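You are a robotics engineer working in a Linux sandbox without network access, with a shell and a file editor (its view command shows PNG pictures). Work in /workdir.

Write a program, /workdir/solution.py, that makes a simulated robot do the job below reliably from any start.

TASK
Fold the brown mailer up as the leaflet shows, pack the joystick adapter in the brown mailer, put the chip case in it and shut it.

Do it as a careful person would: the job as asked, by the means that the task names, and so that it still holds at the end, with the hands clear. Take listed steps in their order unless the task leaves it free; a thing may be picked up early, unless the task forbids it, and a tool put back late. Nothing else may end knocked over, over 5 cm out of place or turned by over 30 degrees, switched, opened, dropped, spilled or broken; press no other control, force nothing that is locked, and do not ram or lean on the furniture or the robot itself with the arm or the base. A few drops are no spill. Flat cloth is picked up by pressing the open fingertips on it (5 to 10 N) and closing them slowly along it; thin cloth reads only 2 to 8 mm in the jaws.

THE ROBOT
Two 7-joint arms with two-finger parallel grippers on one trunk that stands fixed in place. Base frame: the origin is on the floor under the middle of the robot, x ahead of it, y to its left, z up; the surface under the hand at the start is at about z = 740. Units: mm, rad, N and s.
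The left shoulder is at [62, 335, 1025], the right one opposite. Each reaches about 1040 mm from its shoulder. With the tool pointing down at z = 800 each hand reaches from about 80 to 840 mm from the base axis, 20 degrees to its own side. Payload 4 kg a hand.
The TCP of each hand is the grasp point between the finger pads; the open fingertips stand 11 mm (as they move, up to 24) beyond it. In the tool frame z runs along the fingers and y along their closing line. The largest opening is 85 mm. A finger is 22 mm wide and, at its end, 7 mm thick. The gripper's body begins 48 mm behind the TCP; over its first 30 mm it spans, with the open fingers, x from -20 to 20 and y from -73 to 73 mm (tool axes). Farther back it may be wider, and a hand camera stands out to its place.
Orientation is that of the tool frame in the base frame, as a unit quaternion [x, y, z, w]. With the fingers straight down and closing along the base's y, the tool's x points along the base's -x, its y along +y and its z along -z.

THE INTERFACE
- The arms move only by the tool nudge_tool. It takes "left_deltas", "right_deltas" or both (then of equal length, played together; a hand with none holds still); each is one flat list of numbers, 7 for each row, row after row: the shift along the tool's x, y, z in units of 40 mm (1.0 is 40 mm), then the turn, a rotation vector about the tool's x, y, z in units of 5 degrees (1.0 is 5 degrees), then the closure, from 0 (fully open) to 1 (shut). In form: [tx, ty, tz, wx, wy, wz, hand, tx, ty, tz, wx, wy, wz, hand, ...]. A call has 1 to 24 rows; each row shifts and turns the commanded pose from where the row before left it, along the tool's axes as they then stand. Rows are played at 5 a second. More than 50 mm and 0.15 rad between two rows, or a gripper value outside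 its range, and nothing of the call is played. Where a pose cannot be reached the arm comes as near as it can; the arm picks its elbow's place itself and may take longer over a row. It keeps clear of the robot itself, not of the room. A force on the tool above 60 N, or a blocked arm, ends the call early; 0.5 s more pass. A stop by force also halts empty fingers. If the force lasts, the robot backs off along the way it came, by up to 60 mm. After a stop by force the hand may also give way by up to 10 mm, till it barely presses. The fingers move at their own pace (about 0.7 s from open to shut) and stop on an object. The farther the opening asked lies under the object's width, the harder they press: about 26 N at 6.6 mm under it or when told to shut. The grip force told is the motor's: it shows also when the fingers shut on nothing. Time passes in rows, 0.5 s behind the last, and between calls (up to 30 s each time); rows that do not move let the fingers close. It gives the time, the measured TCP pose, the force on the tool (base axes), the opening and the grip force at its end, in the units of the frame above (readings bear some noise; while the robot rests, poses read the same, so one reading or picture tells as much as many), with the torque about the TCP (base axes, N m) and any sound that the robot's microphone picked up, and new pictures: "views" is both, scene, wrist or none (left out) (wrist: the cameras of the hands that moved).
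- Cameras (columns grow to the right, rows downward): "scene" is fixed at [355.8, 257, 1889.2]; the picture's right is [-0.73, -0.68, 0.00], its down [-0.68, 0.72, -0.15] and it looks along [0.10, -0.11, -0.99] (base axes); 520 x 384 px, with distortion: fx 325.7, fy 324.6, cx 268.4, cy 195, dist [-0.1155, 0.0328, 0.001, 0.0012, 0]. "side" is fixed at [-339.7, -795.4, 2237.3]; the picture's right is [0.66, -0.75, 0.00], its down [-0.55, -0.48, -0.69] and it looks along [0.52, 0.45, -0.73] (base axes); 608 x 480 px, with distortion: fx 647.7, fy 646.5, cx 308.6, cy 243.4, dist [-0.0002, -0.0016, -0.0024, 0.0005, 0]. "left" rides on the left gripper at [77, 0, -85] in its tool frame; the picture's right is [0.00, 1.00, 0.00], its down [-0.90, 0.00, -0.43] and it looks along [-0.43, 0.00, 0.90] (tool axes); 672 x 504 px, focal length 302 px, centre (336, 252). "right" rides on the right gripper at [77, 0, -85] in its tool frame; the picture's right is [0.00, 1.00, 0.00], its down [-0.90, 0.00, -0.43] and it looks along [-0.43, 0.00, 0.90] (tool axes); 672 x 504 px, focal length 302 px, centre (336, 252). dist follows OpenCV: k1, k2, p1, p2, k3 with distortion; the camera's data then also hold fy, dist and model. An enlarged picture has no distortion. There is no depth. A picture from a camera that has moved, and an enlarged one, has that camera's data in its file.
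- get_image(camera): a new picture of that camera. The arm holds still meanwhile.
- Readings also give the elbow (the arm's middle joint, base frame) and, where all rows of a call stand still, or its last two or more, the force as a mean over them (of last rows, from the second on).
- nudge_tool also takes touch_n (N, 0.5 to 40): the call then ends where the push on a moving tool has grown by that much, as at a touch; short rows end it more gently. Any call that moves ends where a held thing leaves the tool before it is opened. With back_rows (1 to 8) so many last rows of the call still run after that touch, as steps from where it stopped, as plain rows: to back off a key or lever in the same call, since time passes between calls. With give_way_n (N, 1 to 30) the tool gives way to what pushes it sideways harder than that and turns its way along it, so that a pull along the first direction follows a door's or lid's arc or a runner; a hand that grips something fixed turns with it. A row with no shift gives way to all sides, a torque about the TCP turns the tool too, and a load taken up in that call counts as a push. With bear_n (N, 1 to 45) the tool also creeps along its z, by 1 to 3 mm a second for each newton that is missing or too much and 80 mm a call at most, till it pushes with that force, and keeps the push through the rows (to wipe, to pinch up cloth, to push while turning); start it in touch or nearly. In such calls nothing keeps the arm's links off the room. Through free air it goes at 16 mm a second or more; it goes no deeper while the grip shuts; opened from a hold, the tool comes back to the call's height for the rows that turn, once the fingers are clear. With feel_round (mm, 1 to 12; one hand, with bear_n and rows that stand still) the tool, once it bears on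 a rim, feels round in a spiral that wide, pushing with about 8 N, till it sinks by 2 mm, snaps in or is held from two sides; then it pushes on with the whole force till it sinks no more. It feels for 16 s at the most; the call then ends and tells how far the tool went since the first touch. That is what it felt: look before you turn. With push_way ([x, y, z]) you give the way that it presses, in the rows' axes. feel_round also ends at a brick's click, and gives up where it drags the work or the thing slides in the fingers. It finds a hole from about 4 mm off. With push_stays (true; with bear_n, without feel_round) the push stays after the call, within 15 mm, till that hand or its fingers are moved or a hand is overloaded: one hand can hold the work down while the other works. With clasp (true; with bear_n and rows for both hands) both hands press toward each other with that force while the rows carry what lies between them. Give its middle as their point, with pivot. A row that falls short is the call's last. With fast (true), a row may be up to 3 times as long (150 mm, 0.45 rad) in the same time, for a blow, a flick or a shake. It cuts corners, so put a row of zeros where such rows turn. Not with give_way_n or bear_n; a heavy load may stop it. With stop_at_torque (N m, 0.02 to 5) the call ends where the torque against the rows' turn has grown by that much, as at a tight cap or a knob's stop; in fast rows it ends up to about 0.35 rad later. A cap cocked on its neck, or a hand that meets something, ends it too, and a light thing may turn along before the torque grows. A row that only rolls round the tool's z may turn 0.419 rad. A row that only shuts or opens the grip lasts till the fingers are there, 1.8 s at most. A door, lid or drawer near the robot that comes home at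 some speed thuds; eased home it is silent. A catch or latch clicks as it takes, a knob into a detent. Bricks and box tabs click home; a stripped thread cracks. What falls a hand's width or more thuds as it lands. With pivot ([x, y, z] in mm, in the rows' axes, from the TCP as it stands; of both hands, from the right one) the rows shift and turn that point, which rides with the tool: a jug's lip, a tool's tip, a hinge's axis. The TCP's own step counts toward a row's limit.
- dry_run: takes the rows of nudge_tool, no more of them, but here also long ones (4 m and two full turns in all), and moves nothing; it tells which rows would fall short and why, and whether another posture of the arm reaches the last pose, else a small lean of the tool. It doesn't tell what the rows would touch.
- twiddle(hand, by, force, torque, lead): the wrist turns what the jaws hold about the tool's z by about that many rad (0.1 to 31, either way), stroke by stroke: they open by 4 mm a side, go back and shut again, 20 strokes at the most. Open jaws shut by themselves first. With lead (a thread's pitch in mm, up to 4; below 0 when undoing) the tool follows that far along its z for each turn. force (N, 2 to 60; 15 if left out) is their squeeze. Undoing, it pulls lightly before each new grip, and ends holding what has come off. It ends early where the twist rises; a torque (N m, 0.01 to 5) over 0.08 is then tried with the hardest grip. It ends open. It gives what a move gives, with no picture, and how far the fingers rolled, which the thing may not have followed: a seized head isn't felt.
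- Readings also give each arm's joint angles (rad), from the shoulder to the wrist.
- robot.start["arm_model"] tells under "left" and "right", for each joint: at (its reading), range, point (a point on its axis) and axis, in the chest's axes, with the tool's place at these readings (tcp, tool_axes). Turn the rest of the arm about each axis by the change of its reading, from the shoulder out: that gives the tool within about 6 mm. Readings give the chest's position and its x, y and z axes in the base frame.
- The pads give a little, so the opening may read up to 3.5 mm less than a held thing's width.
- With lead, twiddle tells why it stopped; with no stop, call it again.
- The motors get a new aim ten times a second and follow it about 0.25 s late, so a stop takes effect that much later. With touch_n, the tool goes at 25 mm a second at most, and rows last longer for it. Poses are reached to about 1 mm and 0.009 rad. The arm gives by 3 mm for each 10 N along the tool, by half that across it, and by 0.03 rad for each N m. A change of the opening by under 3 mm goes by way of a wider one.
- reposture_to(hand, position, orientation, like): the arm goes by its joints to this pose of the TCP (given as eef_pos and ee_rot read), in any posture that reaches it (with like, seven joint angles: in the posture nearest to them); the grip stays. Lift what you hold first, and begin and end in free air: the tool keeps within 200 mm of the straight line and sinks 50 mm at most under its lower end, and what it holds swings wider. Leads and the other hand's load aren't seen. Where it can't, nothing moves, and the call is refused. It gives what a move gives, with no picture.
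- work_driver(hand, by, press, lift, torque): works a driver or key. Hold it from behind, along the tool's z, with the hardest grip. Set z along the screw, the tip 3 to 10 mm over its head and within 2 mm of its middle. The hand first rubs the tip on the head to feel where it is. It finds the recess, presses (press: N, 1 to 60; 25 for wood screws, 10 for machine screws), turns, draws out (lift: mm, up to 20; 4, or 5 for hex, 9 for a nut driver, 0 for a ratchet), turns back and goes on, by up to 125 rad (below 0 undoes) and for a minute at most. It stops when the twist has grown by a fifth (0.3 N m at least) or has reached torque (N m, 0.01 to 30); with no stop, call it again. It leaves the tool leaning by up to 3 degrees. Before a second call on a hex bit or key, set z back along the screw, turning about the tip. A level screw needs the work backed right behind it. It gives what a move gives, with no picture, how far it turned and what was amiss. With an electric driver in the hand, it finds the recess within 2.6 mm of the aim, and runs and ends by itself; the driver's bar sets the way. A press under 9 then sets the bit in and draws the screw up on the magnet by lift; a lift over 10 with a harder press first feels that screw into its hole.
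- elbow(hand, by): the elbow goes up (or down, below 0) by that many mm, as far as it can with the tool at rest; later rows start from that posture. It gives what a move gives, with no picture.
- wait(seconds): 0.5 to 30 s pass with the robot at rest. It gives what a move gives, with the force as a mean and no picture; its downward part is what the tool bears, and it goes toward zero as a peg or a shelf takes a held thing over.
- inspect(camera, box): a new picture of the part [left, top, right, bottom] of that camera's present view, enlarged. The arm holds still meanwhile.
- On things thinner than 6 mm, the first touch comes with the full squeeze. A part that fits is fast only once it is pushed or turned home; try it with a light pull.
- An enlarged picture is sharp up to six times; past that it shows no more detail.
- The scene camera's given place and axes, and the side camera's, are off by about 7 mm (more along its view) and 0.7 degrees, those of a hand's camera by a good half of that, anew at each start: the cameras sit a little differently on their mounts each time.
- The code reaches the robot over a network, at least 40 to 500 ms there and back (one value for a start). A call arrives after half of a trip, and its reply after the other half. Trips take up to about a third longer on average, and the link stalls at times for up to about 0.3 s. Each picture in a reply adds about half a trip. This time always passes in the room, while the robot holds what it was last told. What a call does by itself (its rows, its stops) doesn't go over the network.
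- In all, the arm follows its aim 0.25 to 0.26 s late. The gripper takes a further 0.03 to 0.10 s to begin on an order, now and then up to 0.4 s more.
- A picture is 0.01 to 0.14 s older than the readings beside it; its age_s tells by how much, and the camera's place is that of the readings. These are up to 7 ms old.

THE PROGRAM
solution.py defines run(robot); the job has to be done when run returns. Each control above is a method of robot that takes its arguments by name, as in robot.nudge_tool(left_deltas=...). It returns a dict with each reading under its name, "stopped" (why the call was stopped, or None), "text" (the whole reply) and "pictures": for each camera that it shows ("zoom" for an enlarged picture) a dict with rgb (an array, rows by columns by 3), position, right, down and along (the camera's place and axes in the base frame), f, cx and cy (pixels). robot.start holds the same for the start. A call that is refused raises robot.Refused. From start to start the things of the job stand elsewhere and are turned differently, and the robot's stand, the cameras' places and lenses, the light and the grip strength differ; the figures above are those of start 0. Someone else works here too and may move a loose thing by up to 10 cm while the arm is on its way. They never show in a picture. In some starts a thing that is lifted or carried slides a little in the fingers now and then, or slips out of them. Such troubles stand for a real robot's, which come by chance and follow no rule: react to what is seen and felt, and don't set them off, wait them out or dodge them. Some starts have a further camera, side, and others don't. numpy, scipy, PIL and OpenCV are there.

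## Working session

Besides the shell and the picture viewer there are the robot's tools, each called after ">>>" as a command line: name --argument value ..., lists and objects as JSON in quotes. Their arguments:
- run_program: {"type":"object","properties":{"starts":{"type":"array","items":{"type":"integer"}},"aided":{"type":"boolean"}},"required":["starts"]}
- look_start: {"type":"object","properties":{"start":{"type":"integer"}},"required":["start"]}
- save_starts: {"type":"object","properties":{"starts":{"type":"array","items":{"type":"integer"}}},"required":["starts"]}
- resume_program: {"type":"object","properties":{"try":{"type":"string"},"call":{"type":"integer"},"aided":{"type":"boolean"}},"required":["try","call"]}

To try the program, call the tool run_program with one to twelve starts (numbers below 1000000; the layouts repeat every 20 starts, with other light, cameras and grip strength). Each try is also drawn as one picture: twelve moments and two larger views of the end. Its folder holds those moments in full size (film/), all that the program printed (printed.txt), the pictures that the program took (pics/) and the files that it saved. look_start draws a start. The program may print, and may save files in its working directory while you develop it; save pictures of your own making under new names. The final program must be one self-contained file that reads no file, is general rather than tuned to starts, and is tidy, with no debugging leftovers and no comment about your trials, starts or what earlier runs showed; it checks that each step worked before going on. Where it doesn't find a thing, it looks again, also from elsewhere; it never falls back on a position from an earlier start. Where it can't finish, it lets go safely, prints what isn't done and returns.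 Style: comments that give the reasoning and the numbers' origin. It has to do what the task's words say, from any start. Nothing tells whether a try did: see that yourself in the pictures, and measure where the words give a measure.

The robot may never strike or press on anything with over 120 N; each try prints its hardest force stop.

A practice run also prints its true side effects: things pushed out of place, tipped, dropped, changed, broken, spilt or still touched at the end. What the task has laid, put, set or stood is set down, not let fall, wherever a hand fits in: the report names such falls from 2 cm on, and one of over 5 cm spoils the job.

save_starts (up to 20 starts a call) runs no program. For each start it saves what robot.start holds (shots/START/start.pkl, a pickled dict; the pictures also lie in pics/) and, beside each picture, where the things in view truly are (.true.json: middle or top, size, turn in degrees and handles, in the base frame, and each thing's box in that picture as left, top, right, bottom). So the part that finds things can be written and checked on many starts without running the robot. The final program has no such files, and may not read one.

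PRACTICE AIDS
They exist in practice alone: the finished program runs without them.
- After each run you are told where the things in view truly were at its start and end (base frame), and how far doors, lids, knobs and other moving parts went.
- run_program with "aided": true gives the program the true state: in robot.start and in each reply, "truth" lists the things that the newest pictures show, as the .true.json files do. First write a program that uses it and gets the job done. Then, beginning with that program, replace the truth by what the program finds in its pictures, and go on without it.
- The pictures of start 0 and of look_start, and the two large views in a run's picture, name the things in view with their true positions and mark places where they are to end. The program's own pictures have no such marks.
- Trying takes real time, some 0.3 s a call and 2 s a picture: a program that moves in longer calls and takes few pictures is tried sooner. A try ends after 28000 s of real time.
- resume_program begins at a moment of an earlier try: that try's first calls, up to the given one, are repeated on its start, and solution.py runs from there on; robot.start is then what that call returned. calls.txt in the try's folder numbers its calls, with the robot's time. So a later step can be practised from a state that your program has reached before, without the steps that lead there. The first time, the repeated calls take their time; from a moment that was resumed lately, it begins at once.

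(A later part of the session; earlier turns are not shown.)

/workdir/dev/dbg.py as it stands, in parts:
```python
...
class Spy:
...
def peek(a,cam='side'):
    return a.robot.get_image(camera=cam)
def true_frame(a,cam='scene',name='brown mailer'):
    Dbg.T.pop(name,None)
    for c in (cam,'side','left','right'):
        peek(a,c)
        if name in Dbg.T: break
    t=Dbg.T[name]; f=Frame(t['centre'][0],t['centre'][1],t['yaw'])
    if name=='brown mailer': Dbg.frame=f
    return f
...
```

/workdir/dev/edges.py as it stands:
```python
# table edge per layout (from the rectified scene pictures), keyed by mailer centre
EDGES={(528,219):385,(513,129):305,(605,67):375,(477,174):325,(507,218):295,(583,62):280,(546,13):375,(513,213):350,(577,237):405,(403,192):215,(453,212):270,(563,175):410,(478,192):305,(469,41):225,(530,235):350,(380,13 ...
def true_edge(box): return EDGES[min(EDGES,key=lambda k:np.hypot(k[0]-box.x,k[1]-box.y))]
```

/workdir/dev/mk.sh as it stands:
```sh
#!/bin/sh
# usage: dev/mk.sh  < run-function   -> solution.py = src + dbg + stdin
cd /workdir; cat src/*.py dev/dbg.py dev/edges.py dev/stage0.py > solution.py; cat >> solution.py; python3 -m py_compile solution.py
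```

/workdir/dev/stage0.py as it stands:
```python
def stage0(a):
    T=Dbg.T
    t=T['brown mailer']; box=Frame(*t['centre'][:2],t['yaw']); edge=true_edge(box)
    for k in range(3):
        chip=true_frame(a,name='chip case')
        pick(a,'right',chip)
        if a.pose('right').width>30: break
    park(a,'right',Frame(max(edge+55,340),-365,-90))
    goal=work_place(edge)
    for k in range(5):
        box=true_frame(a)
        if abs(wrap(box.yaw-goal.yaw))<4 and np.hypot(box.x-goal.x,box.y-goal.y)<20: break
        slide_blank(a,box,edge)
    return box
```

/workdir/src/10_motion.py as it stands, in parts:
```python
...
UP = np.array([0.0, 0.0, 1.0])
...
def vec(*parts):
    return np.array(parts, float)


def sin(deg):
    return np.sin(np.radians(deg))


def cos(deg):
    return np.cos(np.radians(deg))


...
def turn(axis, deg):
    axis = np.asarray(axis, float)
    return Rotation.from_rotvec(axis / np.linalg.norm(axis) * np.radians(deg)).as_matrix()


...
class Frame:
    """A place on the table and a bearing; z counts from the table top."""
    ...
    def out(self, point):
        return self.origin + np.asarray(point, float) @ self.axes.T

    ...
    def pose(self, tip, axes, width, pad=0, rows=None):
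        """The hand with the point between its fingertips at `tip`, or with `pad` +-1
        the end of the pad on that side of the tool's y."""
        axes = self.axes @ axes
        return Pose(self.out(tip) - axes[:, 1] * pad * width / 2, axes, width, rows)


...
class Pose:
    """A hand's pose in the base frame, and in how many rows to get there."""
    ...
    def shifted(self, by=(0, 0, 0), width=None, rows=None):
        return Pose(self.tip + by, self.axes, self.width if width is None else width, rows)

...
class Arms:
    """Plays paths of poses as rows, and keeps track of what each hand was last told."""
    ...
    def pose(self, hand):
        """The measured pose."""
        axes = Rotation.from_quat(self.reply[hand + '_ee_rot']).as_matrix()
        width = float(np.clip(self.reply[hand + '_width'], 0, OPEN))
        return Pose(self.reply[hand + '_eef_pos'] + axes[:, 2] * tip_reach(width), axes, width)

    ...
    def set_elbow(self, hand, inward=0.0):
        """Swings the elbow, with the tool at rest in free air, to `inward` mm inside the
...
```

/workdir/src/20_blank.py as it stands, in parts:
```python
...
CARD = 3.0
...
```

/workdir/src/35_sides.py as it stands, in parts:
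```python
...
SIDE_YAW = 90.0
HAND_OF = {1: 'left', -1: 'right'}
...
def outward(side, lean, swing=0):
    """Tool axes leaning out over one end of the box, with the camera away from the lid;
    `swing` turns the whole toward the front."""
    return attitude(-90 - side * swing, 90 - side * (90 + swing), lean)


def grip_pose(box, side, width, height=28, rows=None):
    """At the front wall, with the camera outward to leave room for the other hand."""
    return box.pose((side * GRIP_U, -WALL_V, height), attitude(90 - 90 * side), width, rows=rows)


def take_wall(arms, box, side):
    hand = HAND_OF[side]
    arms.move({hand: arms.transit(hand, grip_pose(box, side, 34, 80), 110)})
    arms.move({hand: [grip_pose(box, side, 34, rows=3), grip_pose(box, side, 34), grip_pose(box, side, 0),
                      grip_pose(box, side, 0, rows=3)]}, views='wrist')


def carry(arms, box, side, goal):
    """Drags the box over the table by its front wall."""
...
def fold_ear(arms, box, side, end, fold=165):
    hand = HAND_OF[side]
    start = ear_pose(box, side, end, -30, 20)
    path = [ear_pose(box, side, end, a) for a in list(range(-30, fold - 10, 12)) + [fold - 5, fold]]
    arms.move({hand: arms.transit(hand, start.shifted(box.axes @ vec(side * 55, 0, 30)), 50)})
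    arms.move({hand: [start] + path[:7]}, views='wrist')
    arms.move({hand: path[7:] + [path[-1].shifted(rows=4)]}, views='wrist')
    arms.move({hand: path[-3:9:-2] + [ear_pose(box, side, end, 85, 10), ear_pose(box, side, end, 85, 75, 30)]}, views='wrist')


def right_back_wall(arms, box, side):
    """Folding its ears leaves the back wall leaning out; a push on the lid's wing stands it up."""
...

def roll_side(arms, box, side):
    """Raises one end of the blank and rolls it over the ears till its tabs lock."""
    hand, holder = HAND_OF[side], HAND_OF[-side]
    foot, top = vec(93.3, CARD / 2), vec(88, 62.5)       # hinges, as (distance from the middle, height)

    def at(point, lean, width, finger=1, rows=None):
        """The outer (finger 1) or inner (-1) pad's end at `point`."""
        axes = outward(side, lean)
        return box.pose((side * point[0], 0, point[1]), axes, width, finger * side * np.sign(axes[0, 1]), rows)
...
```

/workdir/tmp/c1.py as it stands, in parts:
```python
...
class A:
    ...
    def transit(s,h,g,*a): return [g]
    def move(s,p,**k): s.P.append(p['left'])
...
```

>>> resume_program --try "035_start16" --call 79 --aided true

```text
start 16: the program ran to its end; ended at 226 s after 7 calls; force stops 0; side effects: mailer front is still touched; picture: runs/038_start16/film.png
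truly, at the start (base frame, mm): brown mailer middle [478.0, 65.0, 741.0], turned -79.0 degrees; joystick adapter middle [417.0, 369.0, 748.0], turned 88.0 degrees; brown mailer inside top [482.0, 66.0, 743.0], turned -79.0 degrees; chip case middle [435.0, -211.0, 748.0], turned 39.0 degrees; brown mailer right wall top middle [508.0, -90.0, 741.0], turned to 0.0 degrees (shut 90.0, open 0.0); brown mailer right inner wall middle [514.0, -123.0, 741.0], turned to 0.0 degrees (shut 90.0, open 0.0); brown mailer right outer wall middle [501.0, -57.0, 741.0], turned to -0.0 degrees (shut 90.0, open 0.0); brown mailer right back ear middle [584.0, -32.0, 741.0], turned to 0.0 degrees (shut 90.0, open 0.0); brown mailer left inner wall middle [442.0, 253.0, 741.0], turned to 0.0 degrees (shut 90.0, open 0.0); brown mailer right front ear middle [415.0, -64.0, 741.0], turned to -0.0 degrees (shut 90.0, open 0.0); brown mailer left back ear middle [540.0, 194.0, 741.0], turned to 0.0 degrees (shut 90.0, open 0.0); brown mailer left wall top middle [448.0, 220.0, 741.0], turned to 0.0 degrees (shut 90.0, open 0.0); brown mailer left lid wing middle [628.0, 200.0, 741.0], turned to 0.0 degrees (shut 90.0, open 0.0); brown mailer left outer wall middle [455.0, 187.0, 741.0], turned to -0.0 degrees (shut 90.0, open 0.0); brown mailer right lid wing middle [668.0, -5.0, 741.0], turned to 0.0 degrees (shut 90.0, open 0.0); brown mailer back wall middle [564.0, 81.0, 741.0], turned to -0.0 degrees (shut 90.0, open 0.0)
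truly, at the end (base frame, mm): brown mailer middle [480.0, -110.0, 742.0], turned 90.0 degrees; joystick adapter middle [417.0, 369.0, 748.0], turned 88.0 degrees; brown mailer inside top [476.0, -110.0, 744.0], turned 90.0 degrees; chip case middle [369.0, -366.0, 748.0], turned 90.0 degrees; brown mailer right inner wall middle [480.0, -24.0, 775.0], turned to 98.8 degrees (shut 90.0, open 0.0); brown mailer right outer wall middle [480.0, -17.0, 773.0], turned to 89.6 degrees (shut 90.0, open 0.0); brown mailer right wall top middle [480.0, -20.0, 804.0], turned to 80.4 degrees (shut 90.0, open 0.0); brown mailer right front ear middle [511.0, -20.0, 772.0], turned to 89.5 degrees (shut 90.0, open 0.0); brown mailer front wall middle [536.0, -110.0, 773.0], turned to 90.1 degrees (shut 90.0, open 0.0); brown mailer left front ear middle [549.0, -221.0, 771.0], turned to -31.1 degrees (shut 90.0, open 0.0); brown mailer right lid wing middle [413.0, -6.0, 859.0], turned to 1.4 degrees (shut 90.0, open 0.0); brown mailer back wall middle [421.0, -110.0, 773.0], turned to 86.6 degrees (shut 90.0, open 0.0); brown mailer left outer wall middle [480.0, -234.0, 742.0], turned to 0.8 degrees (shut 90.0, open 0.0); brown mailer lid middle [412.0, -110.0, 858.0], turned to -4.4 degrees (shut 90.0, open 0.0); brown mailer left wall top middle [480.0, -268.0, 743.0], turned to 0.3 degrees (shut 90.0, open 0.0); brown mailer left back ear middle [411.0, -223.0, 771.0], turned to -23.4 degrees (shut 90.0, open 0.0)
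truly, parts that move: brown mailer right wall top turns from 90 (shut) to 0 (open) degrees: 0 at the start, 0 to 98.7 on the way, 80.4 at the end; brown mailer right inner wall turns from 90 (shut) to 0 (open) degrees: 0 at the start, 0 to 111.8 on the way, 98.8 at the end; brown mailer right outer wall turns from 90 (shut) to 0 (open) degrees: -0 at the start, -0 to 90.4 on the way, 89.6 at the end; brown mailer right back ear turns from 90 (shut) to 0 (open) degrees: 0 at the start, 0 to 90 on the way, 89.5 at the end; brown mailer left inner wall turns from 90 (shut) to 0 (open) degrees: 0 at the start, 0 to 0 on the way, 0 at the end; brown mailer right front ear turns from 90 (shut) to 0 (open) degrees: -0 at the start, -0 to 89.9 on the way, 89.5 at the end; brown mailer left back ear turns from 90 (shut) to 0 (open) degrees: 0 at the start, -23.4 to 0 on the way, -23.4 at the end; brown mailer left wall top turns from 90 (shut) to 0 (open) degrees: 0 at the start, 0 to 0.3 on the way, 0.3 at the end
#1 216s l [85.5  0.6 32. ] d[ 0.5  0.6 -1. ] e0 F[-1.   0.3 -0.5] w25.0 ey45   
    T  M[1. 0. 3.] y0.0 t0 bw=88 fw=90 l=-4 lfe=-31 rW=2 rbe=89 rfe=90 riw=59 row=89 rwt=98
   grip 1.8 [-0.1, 0.01, 0.01] [] []
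#2 217s l [87.1 -0.1 34.6] d[ 2.1 -0.1  1.6] e1 F[3.2 1.6 3.1] w9.3 ey52   
    T  M[-3. -1.  2.] y0.0 t0 bw=87 fw=90 l=-4 lfe=-31 rW=1 rbe=90 rfe=90 riw=110 row=90 rwt=70
   grip 45.2 [-0.71, 0.03, -0.07] [] []
#3 219s l [90.1  0.3 33.4] d[0.1 0.3 0.4] e0 F[0.8 0.5 2.9] w9.3 ey56   
    T  M[0. 0. 2.] y0.0 t0 bw=87 fw=90 l=-4 lfe=-31 rW=1 rbe=90 rfe=90 riw=112 row=90 rwt=68
   grip 45.0 [-0.05, 0.0, -0.01] [] []
#4 220s l [90.  -0.2 33.3] d[-0.  -0.2  0.3] e0 F[-0.3  1.4  3. ] w9.3 ey56   
    T  M[0. 0. 2.] y0.0 t0 bw=87 fw=90 l=-4 lfe=-31 rW=1 rbe=90 rfe=90 riw=111 row=90 rwt=69
   grip 8.1 [0.02, 0.04, -0.02] [] []
#5 223s l [89.8 -0.5 30.8] d[-0.2 -0.5  7.8] e0 F[ 1.2  3.1 14.4] w9.8 ey53   
    T  M[0. 0. 2.] y0.0 t0 bw=87 fw=90 l=-4 lfe=-31 rW=1 rbe=90 rfe=90 riw=100 row=90 rwt=80
   grip 12.0 [0.03, 0.08, -0.06] ['heard: click, click'] ['heard']
#6 225s l [89.8 -2.3 21.7] d[-0.2 -2.3  8.7] e0 F[ 1.6  2.6 15.4] w9.8 ey55   
    T  M[0. 0. 2.] y0.0 t0 bw=87 fw=90 l=-4 lfe=-31 rW=1 rbe=90 rfe=90 riw=100 row=90 rwt=80
   grip 11.5 [0.02, 0.05, -0.03] [] []
#7 226s l [89.9  0.1 20. ] d[-0.1  0.1  0. ] e1 F[ 0.2 -0.1  0.1] w29.6 ey52   
    T  M[0. 0. 2.] y0.0 t0 bw=87 fw=90 l=-4 lfe=-31 rW=1 rbe=90 rfe=90 riw=99 row=90 rwt=80
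   grip 0.0 [0.01, 0.04, 0.0] [] []
```

```bash
cd /workdir
python3 - <<'E'
s=open('src/35_sides.py').read()
i=s.index('def roll_side')
s=s[:i]+'''def roll_side(arms, box, side, far_end):
    """Raises one end of the blank and rolls it over the ears till its tabs lock.
    `far_end` is how far the other end reaches from the middle."""
    hand, holder = HAND_OF[side], HAND_OF[-side]
    foot, top = vec(93.3, CARD / 2), vec(88, 62.5)       # hinges, as (distance from the middle, height)

    def at(point, lean, width, finger=1, rows=None):
        """The outer (finger 1) or inner (-1) pad's end at `point`."""
        axes = outward(side, lean)
        return box.pose((side * point[0], 0, point[1]), axes, width, finger * side * np.sign(axes[0, 1]), rows)

    def on(hinge, angle, radius):
        return hinge + radius * vec(cos(angle), sin(angle)) + CARD / 2 * vec(sin(angle), -cos(angle))

    # The holder tips the blank about its far end, so that a finger fits under the near one.
    grip = grip_pose(box, -side, 0)
    tip, pivot = turn(box.axes[:, 1], -side * np.degrees(23 / (219 + far_end))), box.out((-side * far_end, 0, 0))
    tipped = Pose(pivot + tip @ (grip.tip - pivot), tip @ grip.axes, 0, 3)
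    arms.move({hand: arms.transit(hand, at((236, 25), 45, 50), 50), holder: [tipped]})
    arms.move({hand: [at((236, 8), 45, 50, rows=2), at((206, 8), 45, 50, rows=3), at(on(foot, 12, 106), 45, 50, rows=2)]})
    up = [at(on(foot, a, 106), 45, np.interp(a, (50, 70), (50, 30))) for a in range(20, 91, 10)]
    over = [at(on(top, a, 44), np.interp(a, (120, 200), (45, 25)), 30) for a in range(105, 201, 12)]
    arms.move({hand: up + over + over[-1:], holder: [grip.shifted(rows=3)]}, views='wrist')
    arms.move({hand: over[-2:3:-1] + [at((75, 112), 45, 30), at((120, 118), 48, 30), at((160, 125), 48, 30)]})
    # Now the inner finger does the pushing, and the outer one follows to prop the outer wall.
    close = [at(p, 48, 60, -1) for p in ((165, 100), (150, 92), (125, 98), (100, 102), (75, 100))]
    for angle, radius, height in ((140, 45, 48), (160, 45, 44), (180, 45, 40), (195, 44, 36), (210, 43, 33),
                                  (225, 41, 31), (238, 38, 31)):
        outer = vec(95.5, height)
        span = on(top, angle, radius) - outer
        close.append(at(outer, np.degrees(np.arctan2(span[1], -span[0])), np.linalg.norm(span), rows=2))
    arms.move({hand: close[:8]}, step=15)
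    arms.move({hand: close[8:]}, views='wrist')
    # The tabs must ride up on the floor to reach their slots; a lean takes the pad's friction off them.
    clicks = 0
    for attempt in range(3):
        arms.move({hand: [at((96.5, 33), -4, 25, rows=2), at((96.5, 33), -4, 25)]})
        arms.move({hand: [at((86, 33), -4, 0, 0, 1), at((86, 33), -4, 0, 0, 3)]}, views='wrist')
        if arms.pose(hand).width > 12:
            arms.move({hand: [at((88, 35), 12, 0, 0, 4), at((88, 35), 12, 0, 0, 2)]}, views='wrist')
        arms.move({hand: [at((90, 33), 0, 0, 0, 3), at((90, 33), 0, 0, 0, 2)]})
        # An eased grip slides down the outer wall and drags the inner one into the slots.
        eased = max(arms.pose(hand).width - 3 - attempt, 3.5)
        arms.move({hand: [at((90, 33), 0, eased, 0, 1), at((90, 33), 0, eased, 0, 2), at((90, 12), 0, eased, 0, 8),
                          at((90, 12), 0, eased, 0, 2)]}, views='wrist')
        clicks = str(arms.reply.get('heard', '')).count('click')
        print(arms.reply.get('heard'), arms.reply[hand + '_grip_force'])
        if clicks:
            break
    arms.move({hand: [at((90, 24), 0, 30, 0, 1), at((90, 24), 0, 30, 0, 2), at((90, 95), 0, 30, 0, 3)]}, views='wrist')


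def let_go(arms, box, side):
    """Off the front wall and out to the hand's own side."""
    hand = HAND_OF[side]
    arms.move({hand: [grip_pose(box, side, 30, rows=1), grip_pose(box, side, 30, rows=2), grip_pose(box, side, 30, 90),
                      box.pose((side * 190, -70, 110), outward(side, 25), 0)]})


def fold_ends(arms, box, edge):
    """Steps 3 to 5 of the leaflet. The box moves away from the working hand, whose
    wrist stands out far when it leans."""
    def place(y):
        return Frame(np.clip(480, edge + 80, edge + 240), y, SIDE_YAW)

    arms.move({'left': arms.transit('left', place(-60).pose((270, 0, 130), outward(1, 20), 0), 100),
               'right': [arms.aim['right'].shifted(90 * UP + box.axes @ vec(0, -25, 0))]})
    take_wall(arms, box, -1)
    box = carry(arms, box, -1, place(-60))
    arms.set_elbow('left', 70)
    fold_ear(arms, box, 1, 1, 172)
    fold_ear(arms, box, 1, -1, 165)
    let_go(arms, box, -1)
    take_wall(arms, box, 1)
    box = carry(arms, box, 1, place(-10))
    arms.set_elbow('right', 30)
    fold_ear(arms, box, -1, 1, 172)
    fold_ear(arms, box, -1, -1, 165)
    right_back_wall(arms, box, -1)
    roll_side(arms, box, -1, 219)
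    let_go(arms, box, 1)
    take_wall(arms, box, -1)
    box = carry(arms, box, -1, place(-130))
    arms.set_elbow('left', 70)
    roll_side(arms, box, 1, 95)
    return box
'''
s=s.replace("""    arms.move({hand: [start] + path[:7]}, views='wrist')
    arms.move({hand: path[7:] + [path[-1].shifted(rows=4)]}, views='wrist')
""","""    arms.move({hand: [start] + path + [path[-1].shifted(rows=4)]})
""")
open('src/35_sides.py','w').write(s)
E
sh dev/mk.sh <<'E'
def run(robot):
    a=Arms(Spy(robot))
    box=true_frame(a); edge=315
    fold_ends(a,box,edge)
    peek(a)
E
```

```text
(no output)
```

>>> resume_program --try "032_start16" --call 57 --aided true

```text
start 16: the program ran to its end; ended at 301 s after 51 calls; force stops 0; side effects: mailer front is still touched; picture: runs/039_start16/film.png
truly, at the start (base frame, mm): brown mailer middle [478.0, 65.0, 741.0], turned -79.0 degrees; joystick adapter middle [417.0, 369.0, 748.0], turned 88.0 degrees; brown mailer inside top [482.0, 66.0, 743.0], turned -79.0 degrees; chip case middle [435.0, -211.0, 748.0], turned 39.0 degrees; brown mailer right wall top middle [508.0, -90.0, 741.0], turned to 0.0 degrees (shut 90.0, open 0.0); brown mailer right inner wall middle [514.0, -123.0, 741.0], turned to 0.0 degrees (shut 90.0, open 0.0); brown mailer right outer wall middle [501.0, -57.0, 741.0], turned to -0.0 degrees (shut 90.0, open 0.0); brown mailer right back ear middle [584.0, -32.0, 741.0], turned to 0.0 degrees (shut 90.0, open 0.0); brown mailer left inner wall middle [442.0, 253.0, 741.0], turned to 0.0 degrees (shut 90.0, open 0.0); brown mailer right front ear middle [415.0, -64.0, 741.0], turned to -0.0 degrees (shut 90.0, open 0.0); brown mailer left back ear middle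 [540.0, 194.0, 741.0], turned to 0.0 degrees (shut 90.0, open 0.0); brown mailer left wall top middle [448.0, 220.0, 741.0], turned to 0.0 degrees (shut 90.0, open 0.0); brown mailer left lid wing middle [628.0, 200.0, 741.0], turned to 0.0 degrees (shut 90.0, open 0.0); brown mailer left outer wall middle [455.0, 187.0, 741.0], turned to -0.0 degrees (shut 90.0, open 0.0); brown mailer right lid wing middle [668.0, -5.0, 741.0], turned to 0.0 degrees (shut 90.0, open 0.0); brown mailer back wall middle [564.0, 81.0, 741.0], turned to -0.0 degrees (shut 90.0, open 0.0)
truly, at the end (base frame, mm): brown mailer middle [481.0, -132.0, 742.0], turned 90.0 degrees; joystick adapter middle [417.0, 369.0, 748.0], turned 88.0 degrees; brown mailer inside top [477.0, -132.0, 743.0], turned 90.0 degrees; chip case middle [369.0, -366.0, 748.0], turned 90.0 degrees; brown mailer front wall middle [538.0, -132.0, 772.0], turned to 89.8 degrees (shut 90.0, open 0.0); brown mailer right wall top middle [481.0, -42.0, 803.0], turned to 82.0 degrees (shut 90.0, open 0.0); brown mailer left front ear middle [512.0, -222.0, 771.0], turned to 89.5 degrees (shut 90.0, open 0.0); brown mailer right lid wing middle [413.0, -27.0, 857.0], turned to 0.6 degrees (shut 90.0, open 0.0); brown mailer left inner wall middle [481.0, -219.0, 774.0], turned to 98.1 degrees (shut 90.0, open 0.0); brown mailer left wall top middle [481.0, -222.0, 803.0], turned to 81.2 degrees (shut 90.0, open 0.0); brown mailer left outer wall middle [481.0, -226.0, 773.0], turned to 89.6 degrees (shut 90.0, open 0.0); brown mailer right inner wall middle [481.0, -46.0, 774.0], turned to 97.3 degrees (shut 90.0, open 0.0); brown mailer right outer wall middle [481.0, -39.0, 772.0], turned to 89.6 degrees (shut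 90.0, open 0.0); brown mailer right front ear middle [513.0, -42.0, 771.0], turned to 89.5 degrees (shut 90.0, open 0.0); brown mailer left back ear middle [447.0, -222.0, 772.0], turned to 89.5 degrees (shut 90.0, open 0.0); brown mailer lid middle [413.0, -132.0, 857.0], turned to -5.1 degrees (shut 90.0, open 0.0)
truly, parts that move: brown mailer right wall top turns from 90 (shut) to 0 (open) degrees: 0 at the start, 0 to 98.1 on the way, 82 at the end; brown mailer right inner wall turns from 90 (shut) to 0 (open) degrees: 0 at the start, 0 to 113.7 on the way, 97.3 at the end; brown mailer right outer wall turns from 90 (shut) to 0 (open) degrees: -0 at the start, -0 to 90.4 on the way, 89.6 at the end; brown mailer right back ear turns from 90 (shut) to 0 (open) degrees: 0 at the start, -26.1 to 161.3 on the way, 89.5 at the end; brown mailer left inner wall turns from 90 (shut) to 0 (open) degrees: 0 at the start, 0 to 112.6 on the way, 98.1 at the end; brown mailer right front ear turns from 90 (shut) to 0 (open) degrees: -0 at the start, -31.1 to 164.6 on the way, 89.5 at the end; brown mailer left back ear turns from 90 (shut) to 0 (open) degrees: 0 at the start, -26.1 to 160.3 on the way, 89.5 at the end; brown mailer left wall top turns from 90 (shut) to 0 (open) degrees: 0 at the start, 0 to 99.2 on the way, 81.2 at the end
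w=99 low=90 lwt=81 rbe=88 rfe=88
click, click 21.6
#35 258s r [-91.2   0.2  96.2] d[-1.2  0.2  1.2] e2 F[-0.1  0.2  0. ] w29.6 ey-163   
    T  M[-3. -0.  2.] y0.0 t0 bw=87 fw=90 l=-5 lW=1 lbe=90 lfe=90 liw=98 low=90 lwt=81 rbe=88 rfe=88
#36 262s l [190.8 -70.1 109.3] d[ 0.8 -0.1 -0.7] e0 F[-0.5 -0.2  0.6] w0.1 ey291   
#37 266s r [-44.7 -56.5  78.2] d[ 0.3 -0.  -1.8] e0 F[-0.1  0.2 -0.6] w33.5 ey-63   
#38 269s r [-44.4 -56.6  28.7] d[ 0.6 -0.1  0.7] e0 F[-0.2 -0.   0.1] w2.9 ey-53   
    T  M[-1. -0.  2.] y0.0 t0 bw=87 fw=90 l=-5 lW=1 lbe=90 lfe=90 liw=98 low=90 lwt=81 rfe=88
#39 271s r [-45.3 -57.3  28. ] d[-0.3 -0.8 -0. ] e0 F[-0.5 -0.4 -0.2] w2.9 ey-105   
    T  M[-3. -1.  2.] y0.0 t0 bw=87 fw=90 l=-5 lW=1 lbe=90 lfe=90 liw=98 low=90 lwt=81 rbe=88 rfe=88
#40 273s l [217.4  -0.1  43.8] d[-1.  -0.1  1.1] e0 F[-0.3  0.3  0.1] w50.1 ey336   
#40 273s r [-46.9 -56.1  31.3] d[ 0.3  0.4 -0.3] e0 F[-0.1  0.2  1.6] w2.9 ey-129   
#41 275s l [179.2  -0.2  39.5] d[-0.5 -0.2 -0.2] e0 F[0.5 0.3 0.4] w50.1 ey315   
#42 279s l [31.1 -0.2 63.8] d[ 0.1 -0.2 -0.2] e0 F[-0.5 -0.5  1.8] w29.6 ey153   
#42 279s r [-44.9 -57.4  28.2] d[ 0.1 -0.9  0.2] e0 F[ 0.4 -0.2 -0.9] w2.9 ey-105   
    T  M[-2. -1.  2.] y0.0 t0 bw=87 fw=90 l=-5 lfe=90 liw=98 low=90 lwt=81 rbe=90 rfe=90 riw=10 row=90 rwt=94
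#43 282s l [150.7  -0.8 136.8] d[ 0.7 -0.8  0.6] e0 F[0.6 0.2 0.2] w29.6 ey308   
#44 287s l [67.7  0.2 51.7] d[-1.6  0.2 -0.3] e0 F[-0.6  0.1  0.3] w57.4 ey146   
#45 290s l [81.3 -0.2 31.9] d[ 0.3 -0.2  0.8] e0 F[-2.6 -0.2  1.1] w30.2 ey49   
    T  M[-2. -1.  2.] y0.0 t0 bw=87 fw=90 lfe=90 liw=98 low=90 lwt=81 rbe=89 rfe=90 riw=50 row=89 rwt=98
#46 292s l [84.4 -0.4 32.3] d[ 0.3 -0.4  0.2] e0 F[-2.5 -0.4  0.4] w25.7 ey59   
#47 293s l [86.8 -0.1 34.9] d[ 0.8 -0.1  1.9] e1 F[0.7 1.2 3.9] w10.0 ey67   
    T  M[-3. -2.  2.] y0.0 t0 fw=90 lbe=90 lfe=90 liw=98 low=90 lwt=81 rbe=90 rfe=90 riw=111 row=90 rwt=69
#48 295s l [89.   0.6 34.4] d[-1.   0.6  1.4] e0 F[-2.6  0.8  3.6] w9.0 ey81   
#49 299s l [88.7 -1.2 28.5] d[-1.3 -1.2 16.5] e0 F[ 3.3  7.  27.4] w9.4 ey78   
    T  M[-2. -1.  2.] y0.0 t0 fw=90 lbe=90 lfe=90 liw=98 low=90 lwt=81 rbe=90 rfe=90 riw=99 row=90 rwt=81
click, click 22.3
#50 301s l [91.   0.5 94.8] d[ 1.   0.5 -0.2] e0 F[-0.6 -0.7 -2. ] w29.6 ey96   
    T  M[-2. -1.  2.] y0.0 t0 fw=90 lbe=90 lfe=90 liw=98 low=90 lwt=81 rbe=90 rfe=90 riw=97 row=90 rwt=82
#51 pic    T  M[-2. -1.  2.] y0.0 t0 fw=90 lbe=90 lfe=90 liw=98 low=90 lwt=81 rbe=90 rfe=90 riw=97 row=90 rwt=82
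```

```bash
cd /workdir && ls -la . src dev && cat dev/mk.sh
```

```text
.:
total 88
drwxr-xr-x 10 agent agent  4096 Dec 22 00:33 .
drwxr-xr-x 22 root  root   4096 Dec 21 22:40 ..
drwxr-xr-x  2 agent agent  4096 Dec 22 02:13 __pycache__
drwxr-xr-x  2 agent agent  4096 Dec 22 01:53 dev
drwxr-xr-x  2 agent agent  4096 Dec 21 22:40 pics
drwxr-xr-x 53 agent agent  4096 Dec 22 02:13 runs
drwxr-xr-x 22 agent agent  4096 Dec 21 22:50 shots
-rw-r--r--  1 agent agent 37493 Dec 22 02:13 solution.py
drwxr-xr-x  2 agent agent  4096 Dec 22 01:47 src
drwxr-xr-x  3 agent agent  4096 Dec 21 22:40 start0
drwxr-xr-x  2 agent agent  4096 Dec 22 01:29 tmp

dev:
total 60
drwxr-xr-x  2 agent agent 4096 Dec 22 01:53 .
drwxr-xr-x 10 agent agent 4096 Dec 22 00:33 ..
-rw-r--r--  1 agent agent 1338 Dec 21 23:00 base0.py
-rw-r--r--  1 agent agent 4354 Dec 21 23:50 base1.py
-rw-r--r--  1 agent agent 4447 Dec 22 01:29 dbg.py
-rw-r--r--  1 agent agent  456 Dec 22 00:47 edges.py
-rw-r--r--  1 agent agent 4796 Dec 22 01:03 geo.py
-rw-r--r--  1 agent agent  987 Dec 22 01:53 ik.py
-rw-r--r--  1 agent agent   66 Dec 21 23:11 last.sh
-rwxr-xr-x  1 agent agent  215 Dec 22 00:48 mk.sh
-rw-r--r--  1 agent agent  919 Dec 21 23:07 mont.py
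-rw-r--r--  1 agent agent  515 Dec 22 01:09 stage0.py

src:
total 52
drwxr-xr-x  2 agent agent  4096 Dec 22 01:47 .
drwxr-xr-x 10 agent agent  4096 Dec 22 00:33 ..
-rw-r--r--  1 agent agent 11485 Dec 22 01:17 10_motion.py
-rw-r--r--  1 agent agent  4765 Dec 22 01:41 20_blank.py
-rw-r--r--  1 agent agent  6319 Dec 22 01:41 30_walls.py
-rw-r--r--  1 agent agent  8258 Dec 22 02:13 35_sides.py
-rw-r--r--  1 agent agent  1139 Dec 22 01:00 50_items.py
#!/bin/sh
# usage: dev/mk.sh  < run-function   -> solution.py = src + dbg + stdin
cd /workdir; cat src/*.py dev/dbg.py dev/edges.py dev/stage0.py > solution.py; cat >> solution.py; python3 -m py_compile solution.py
```

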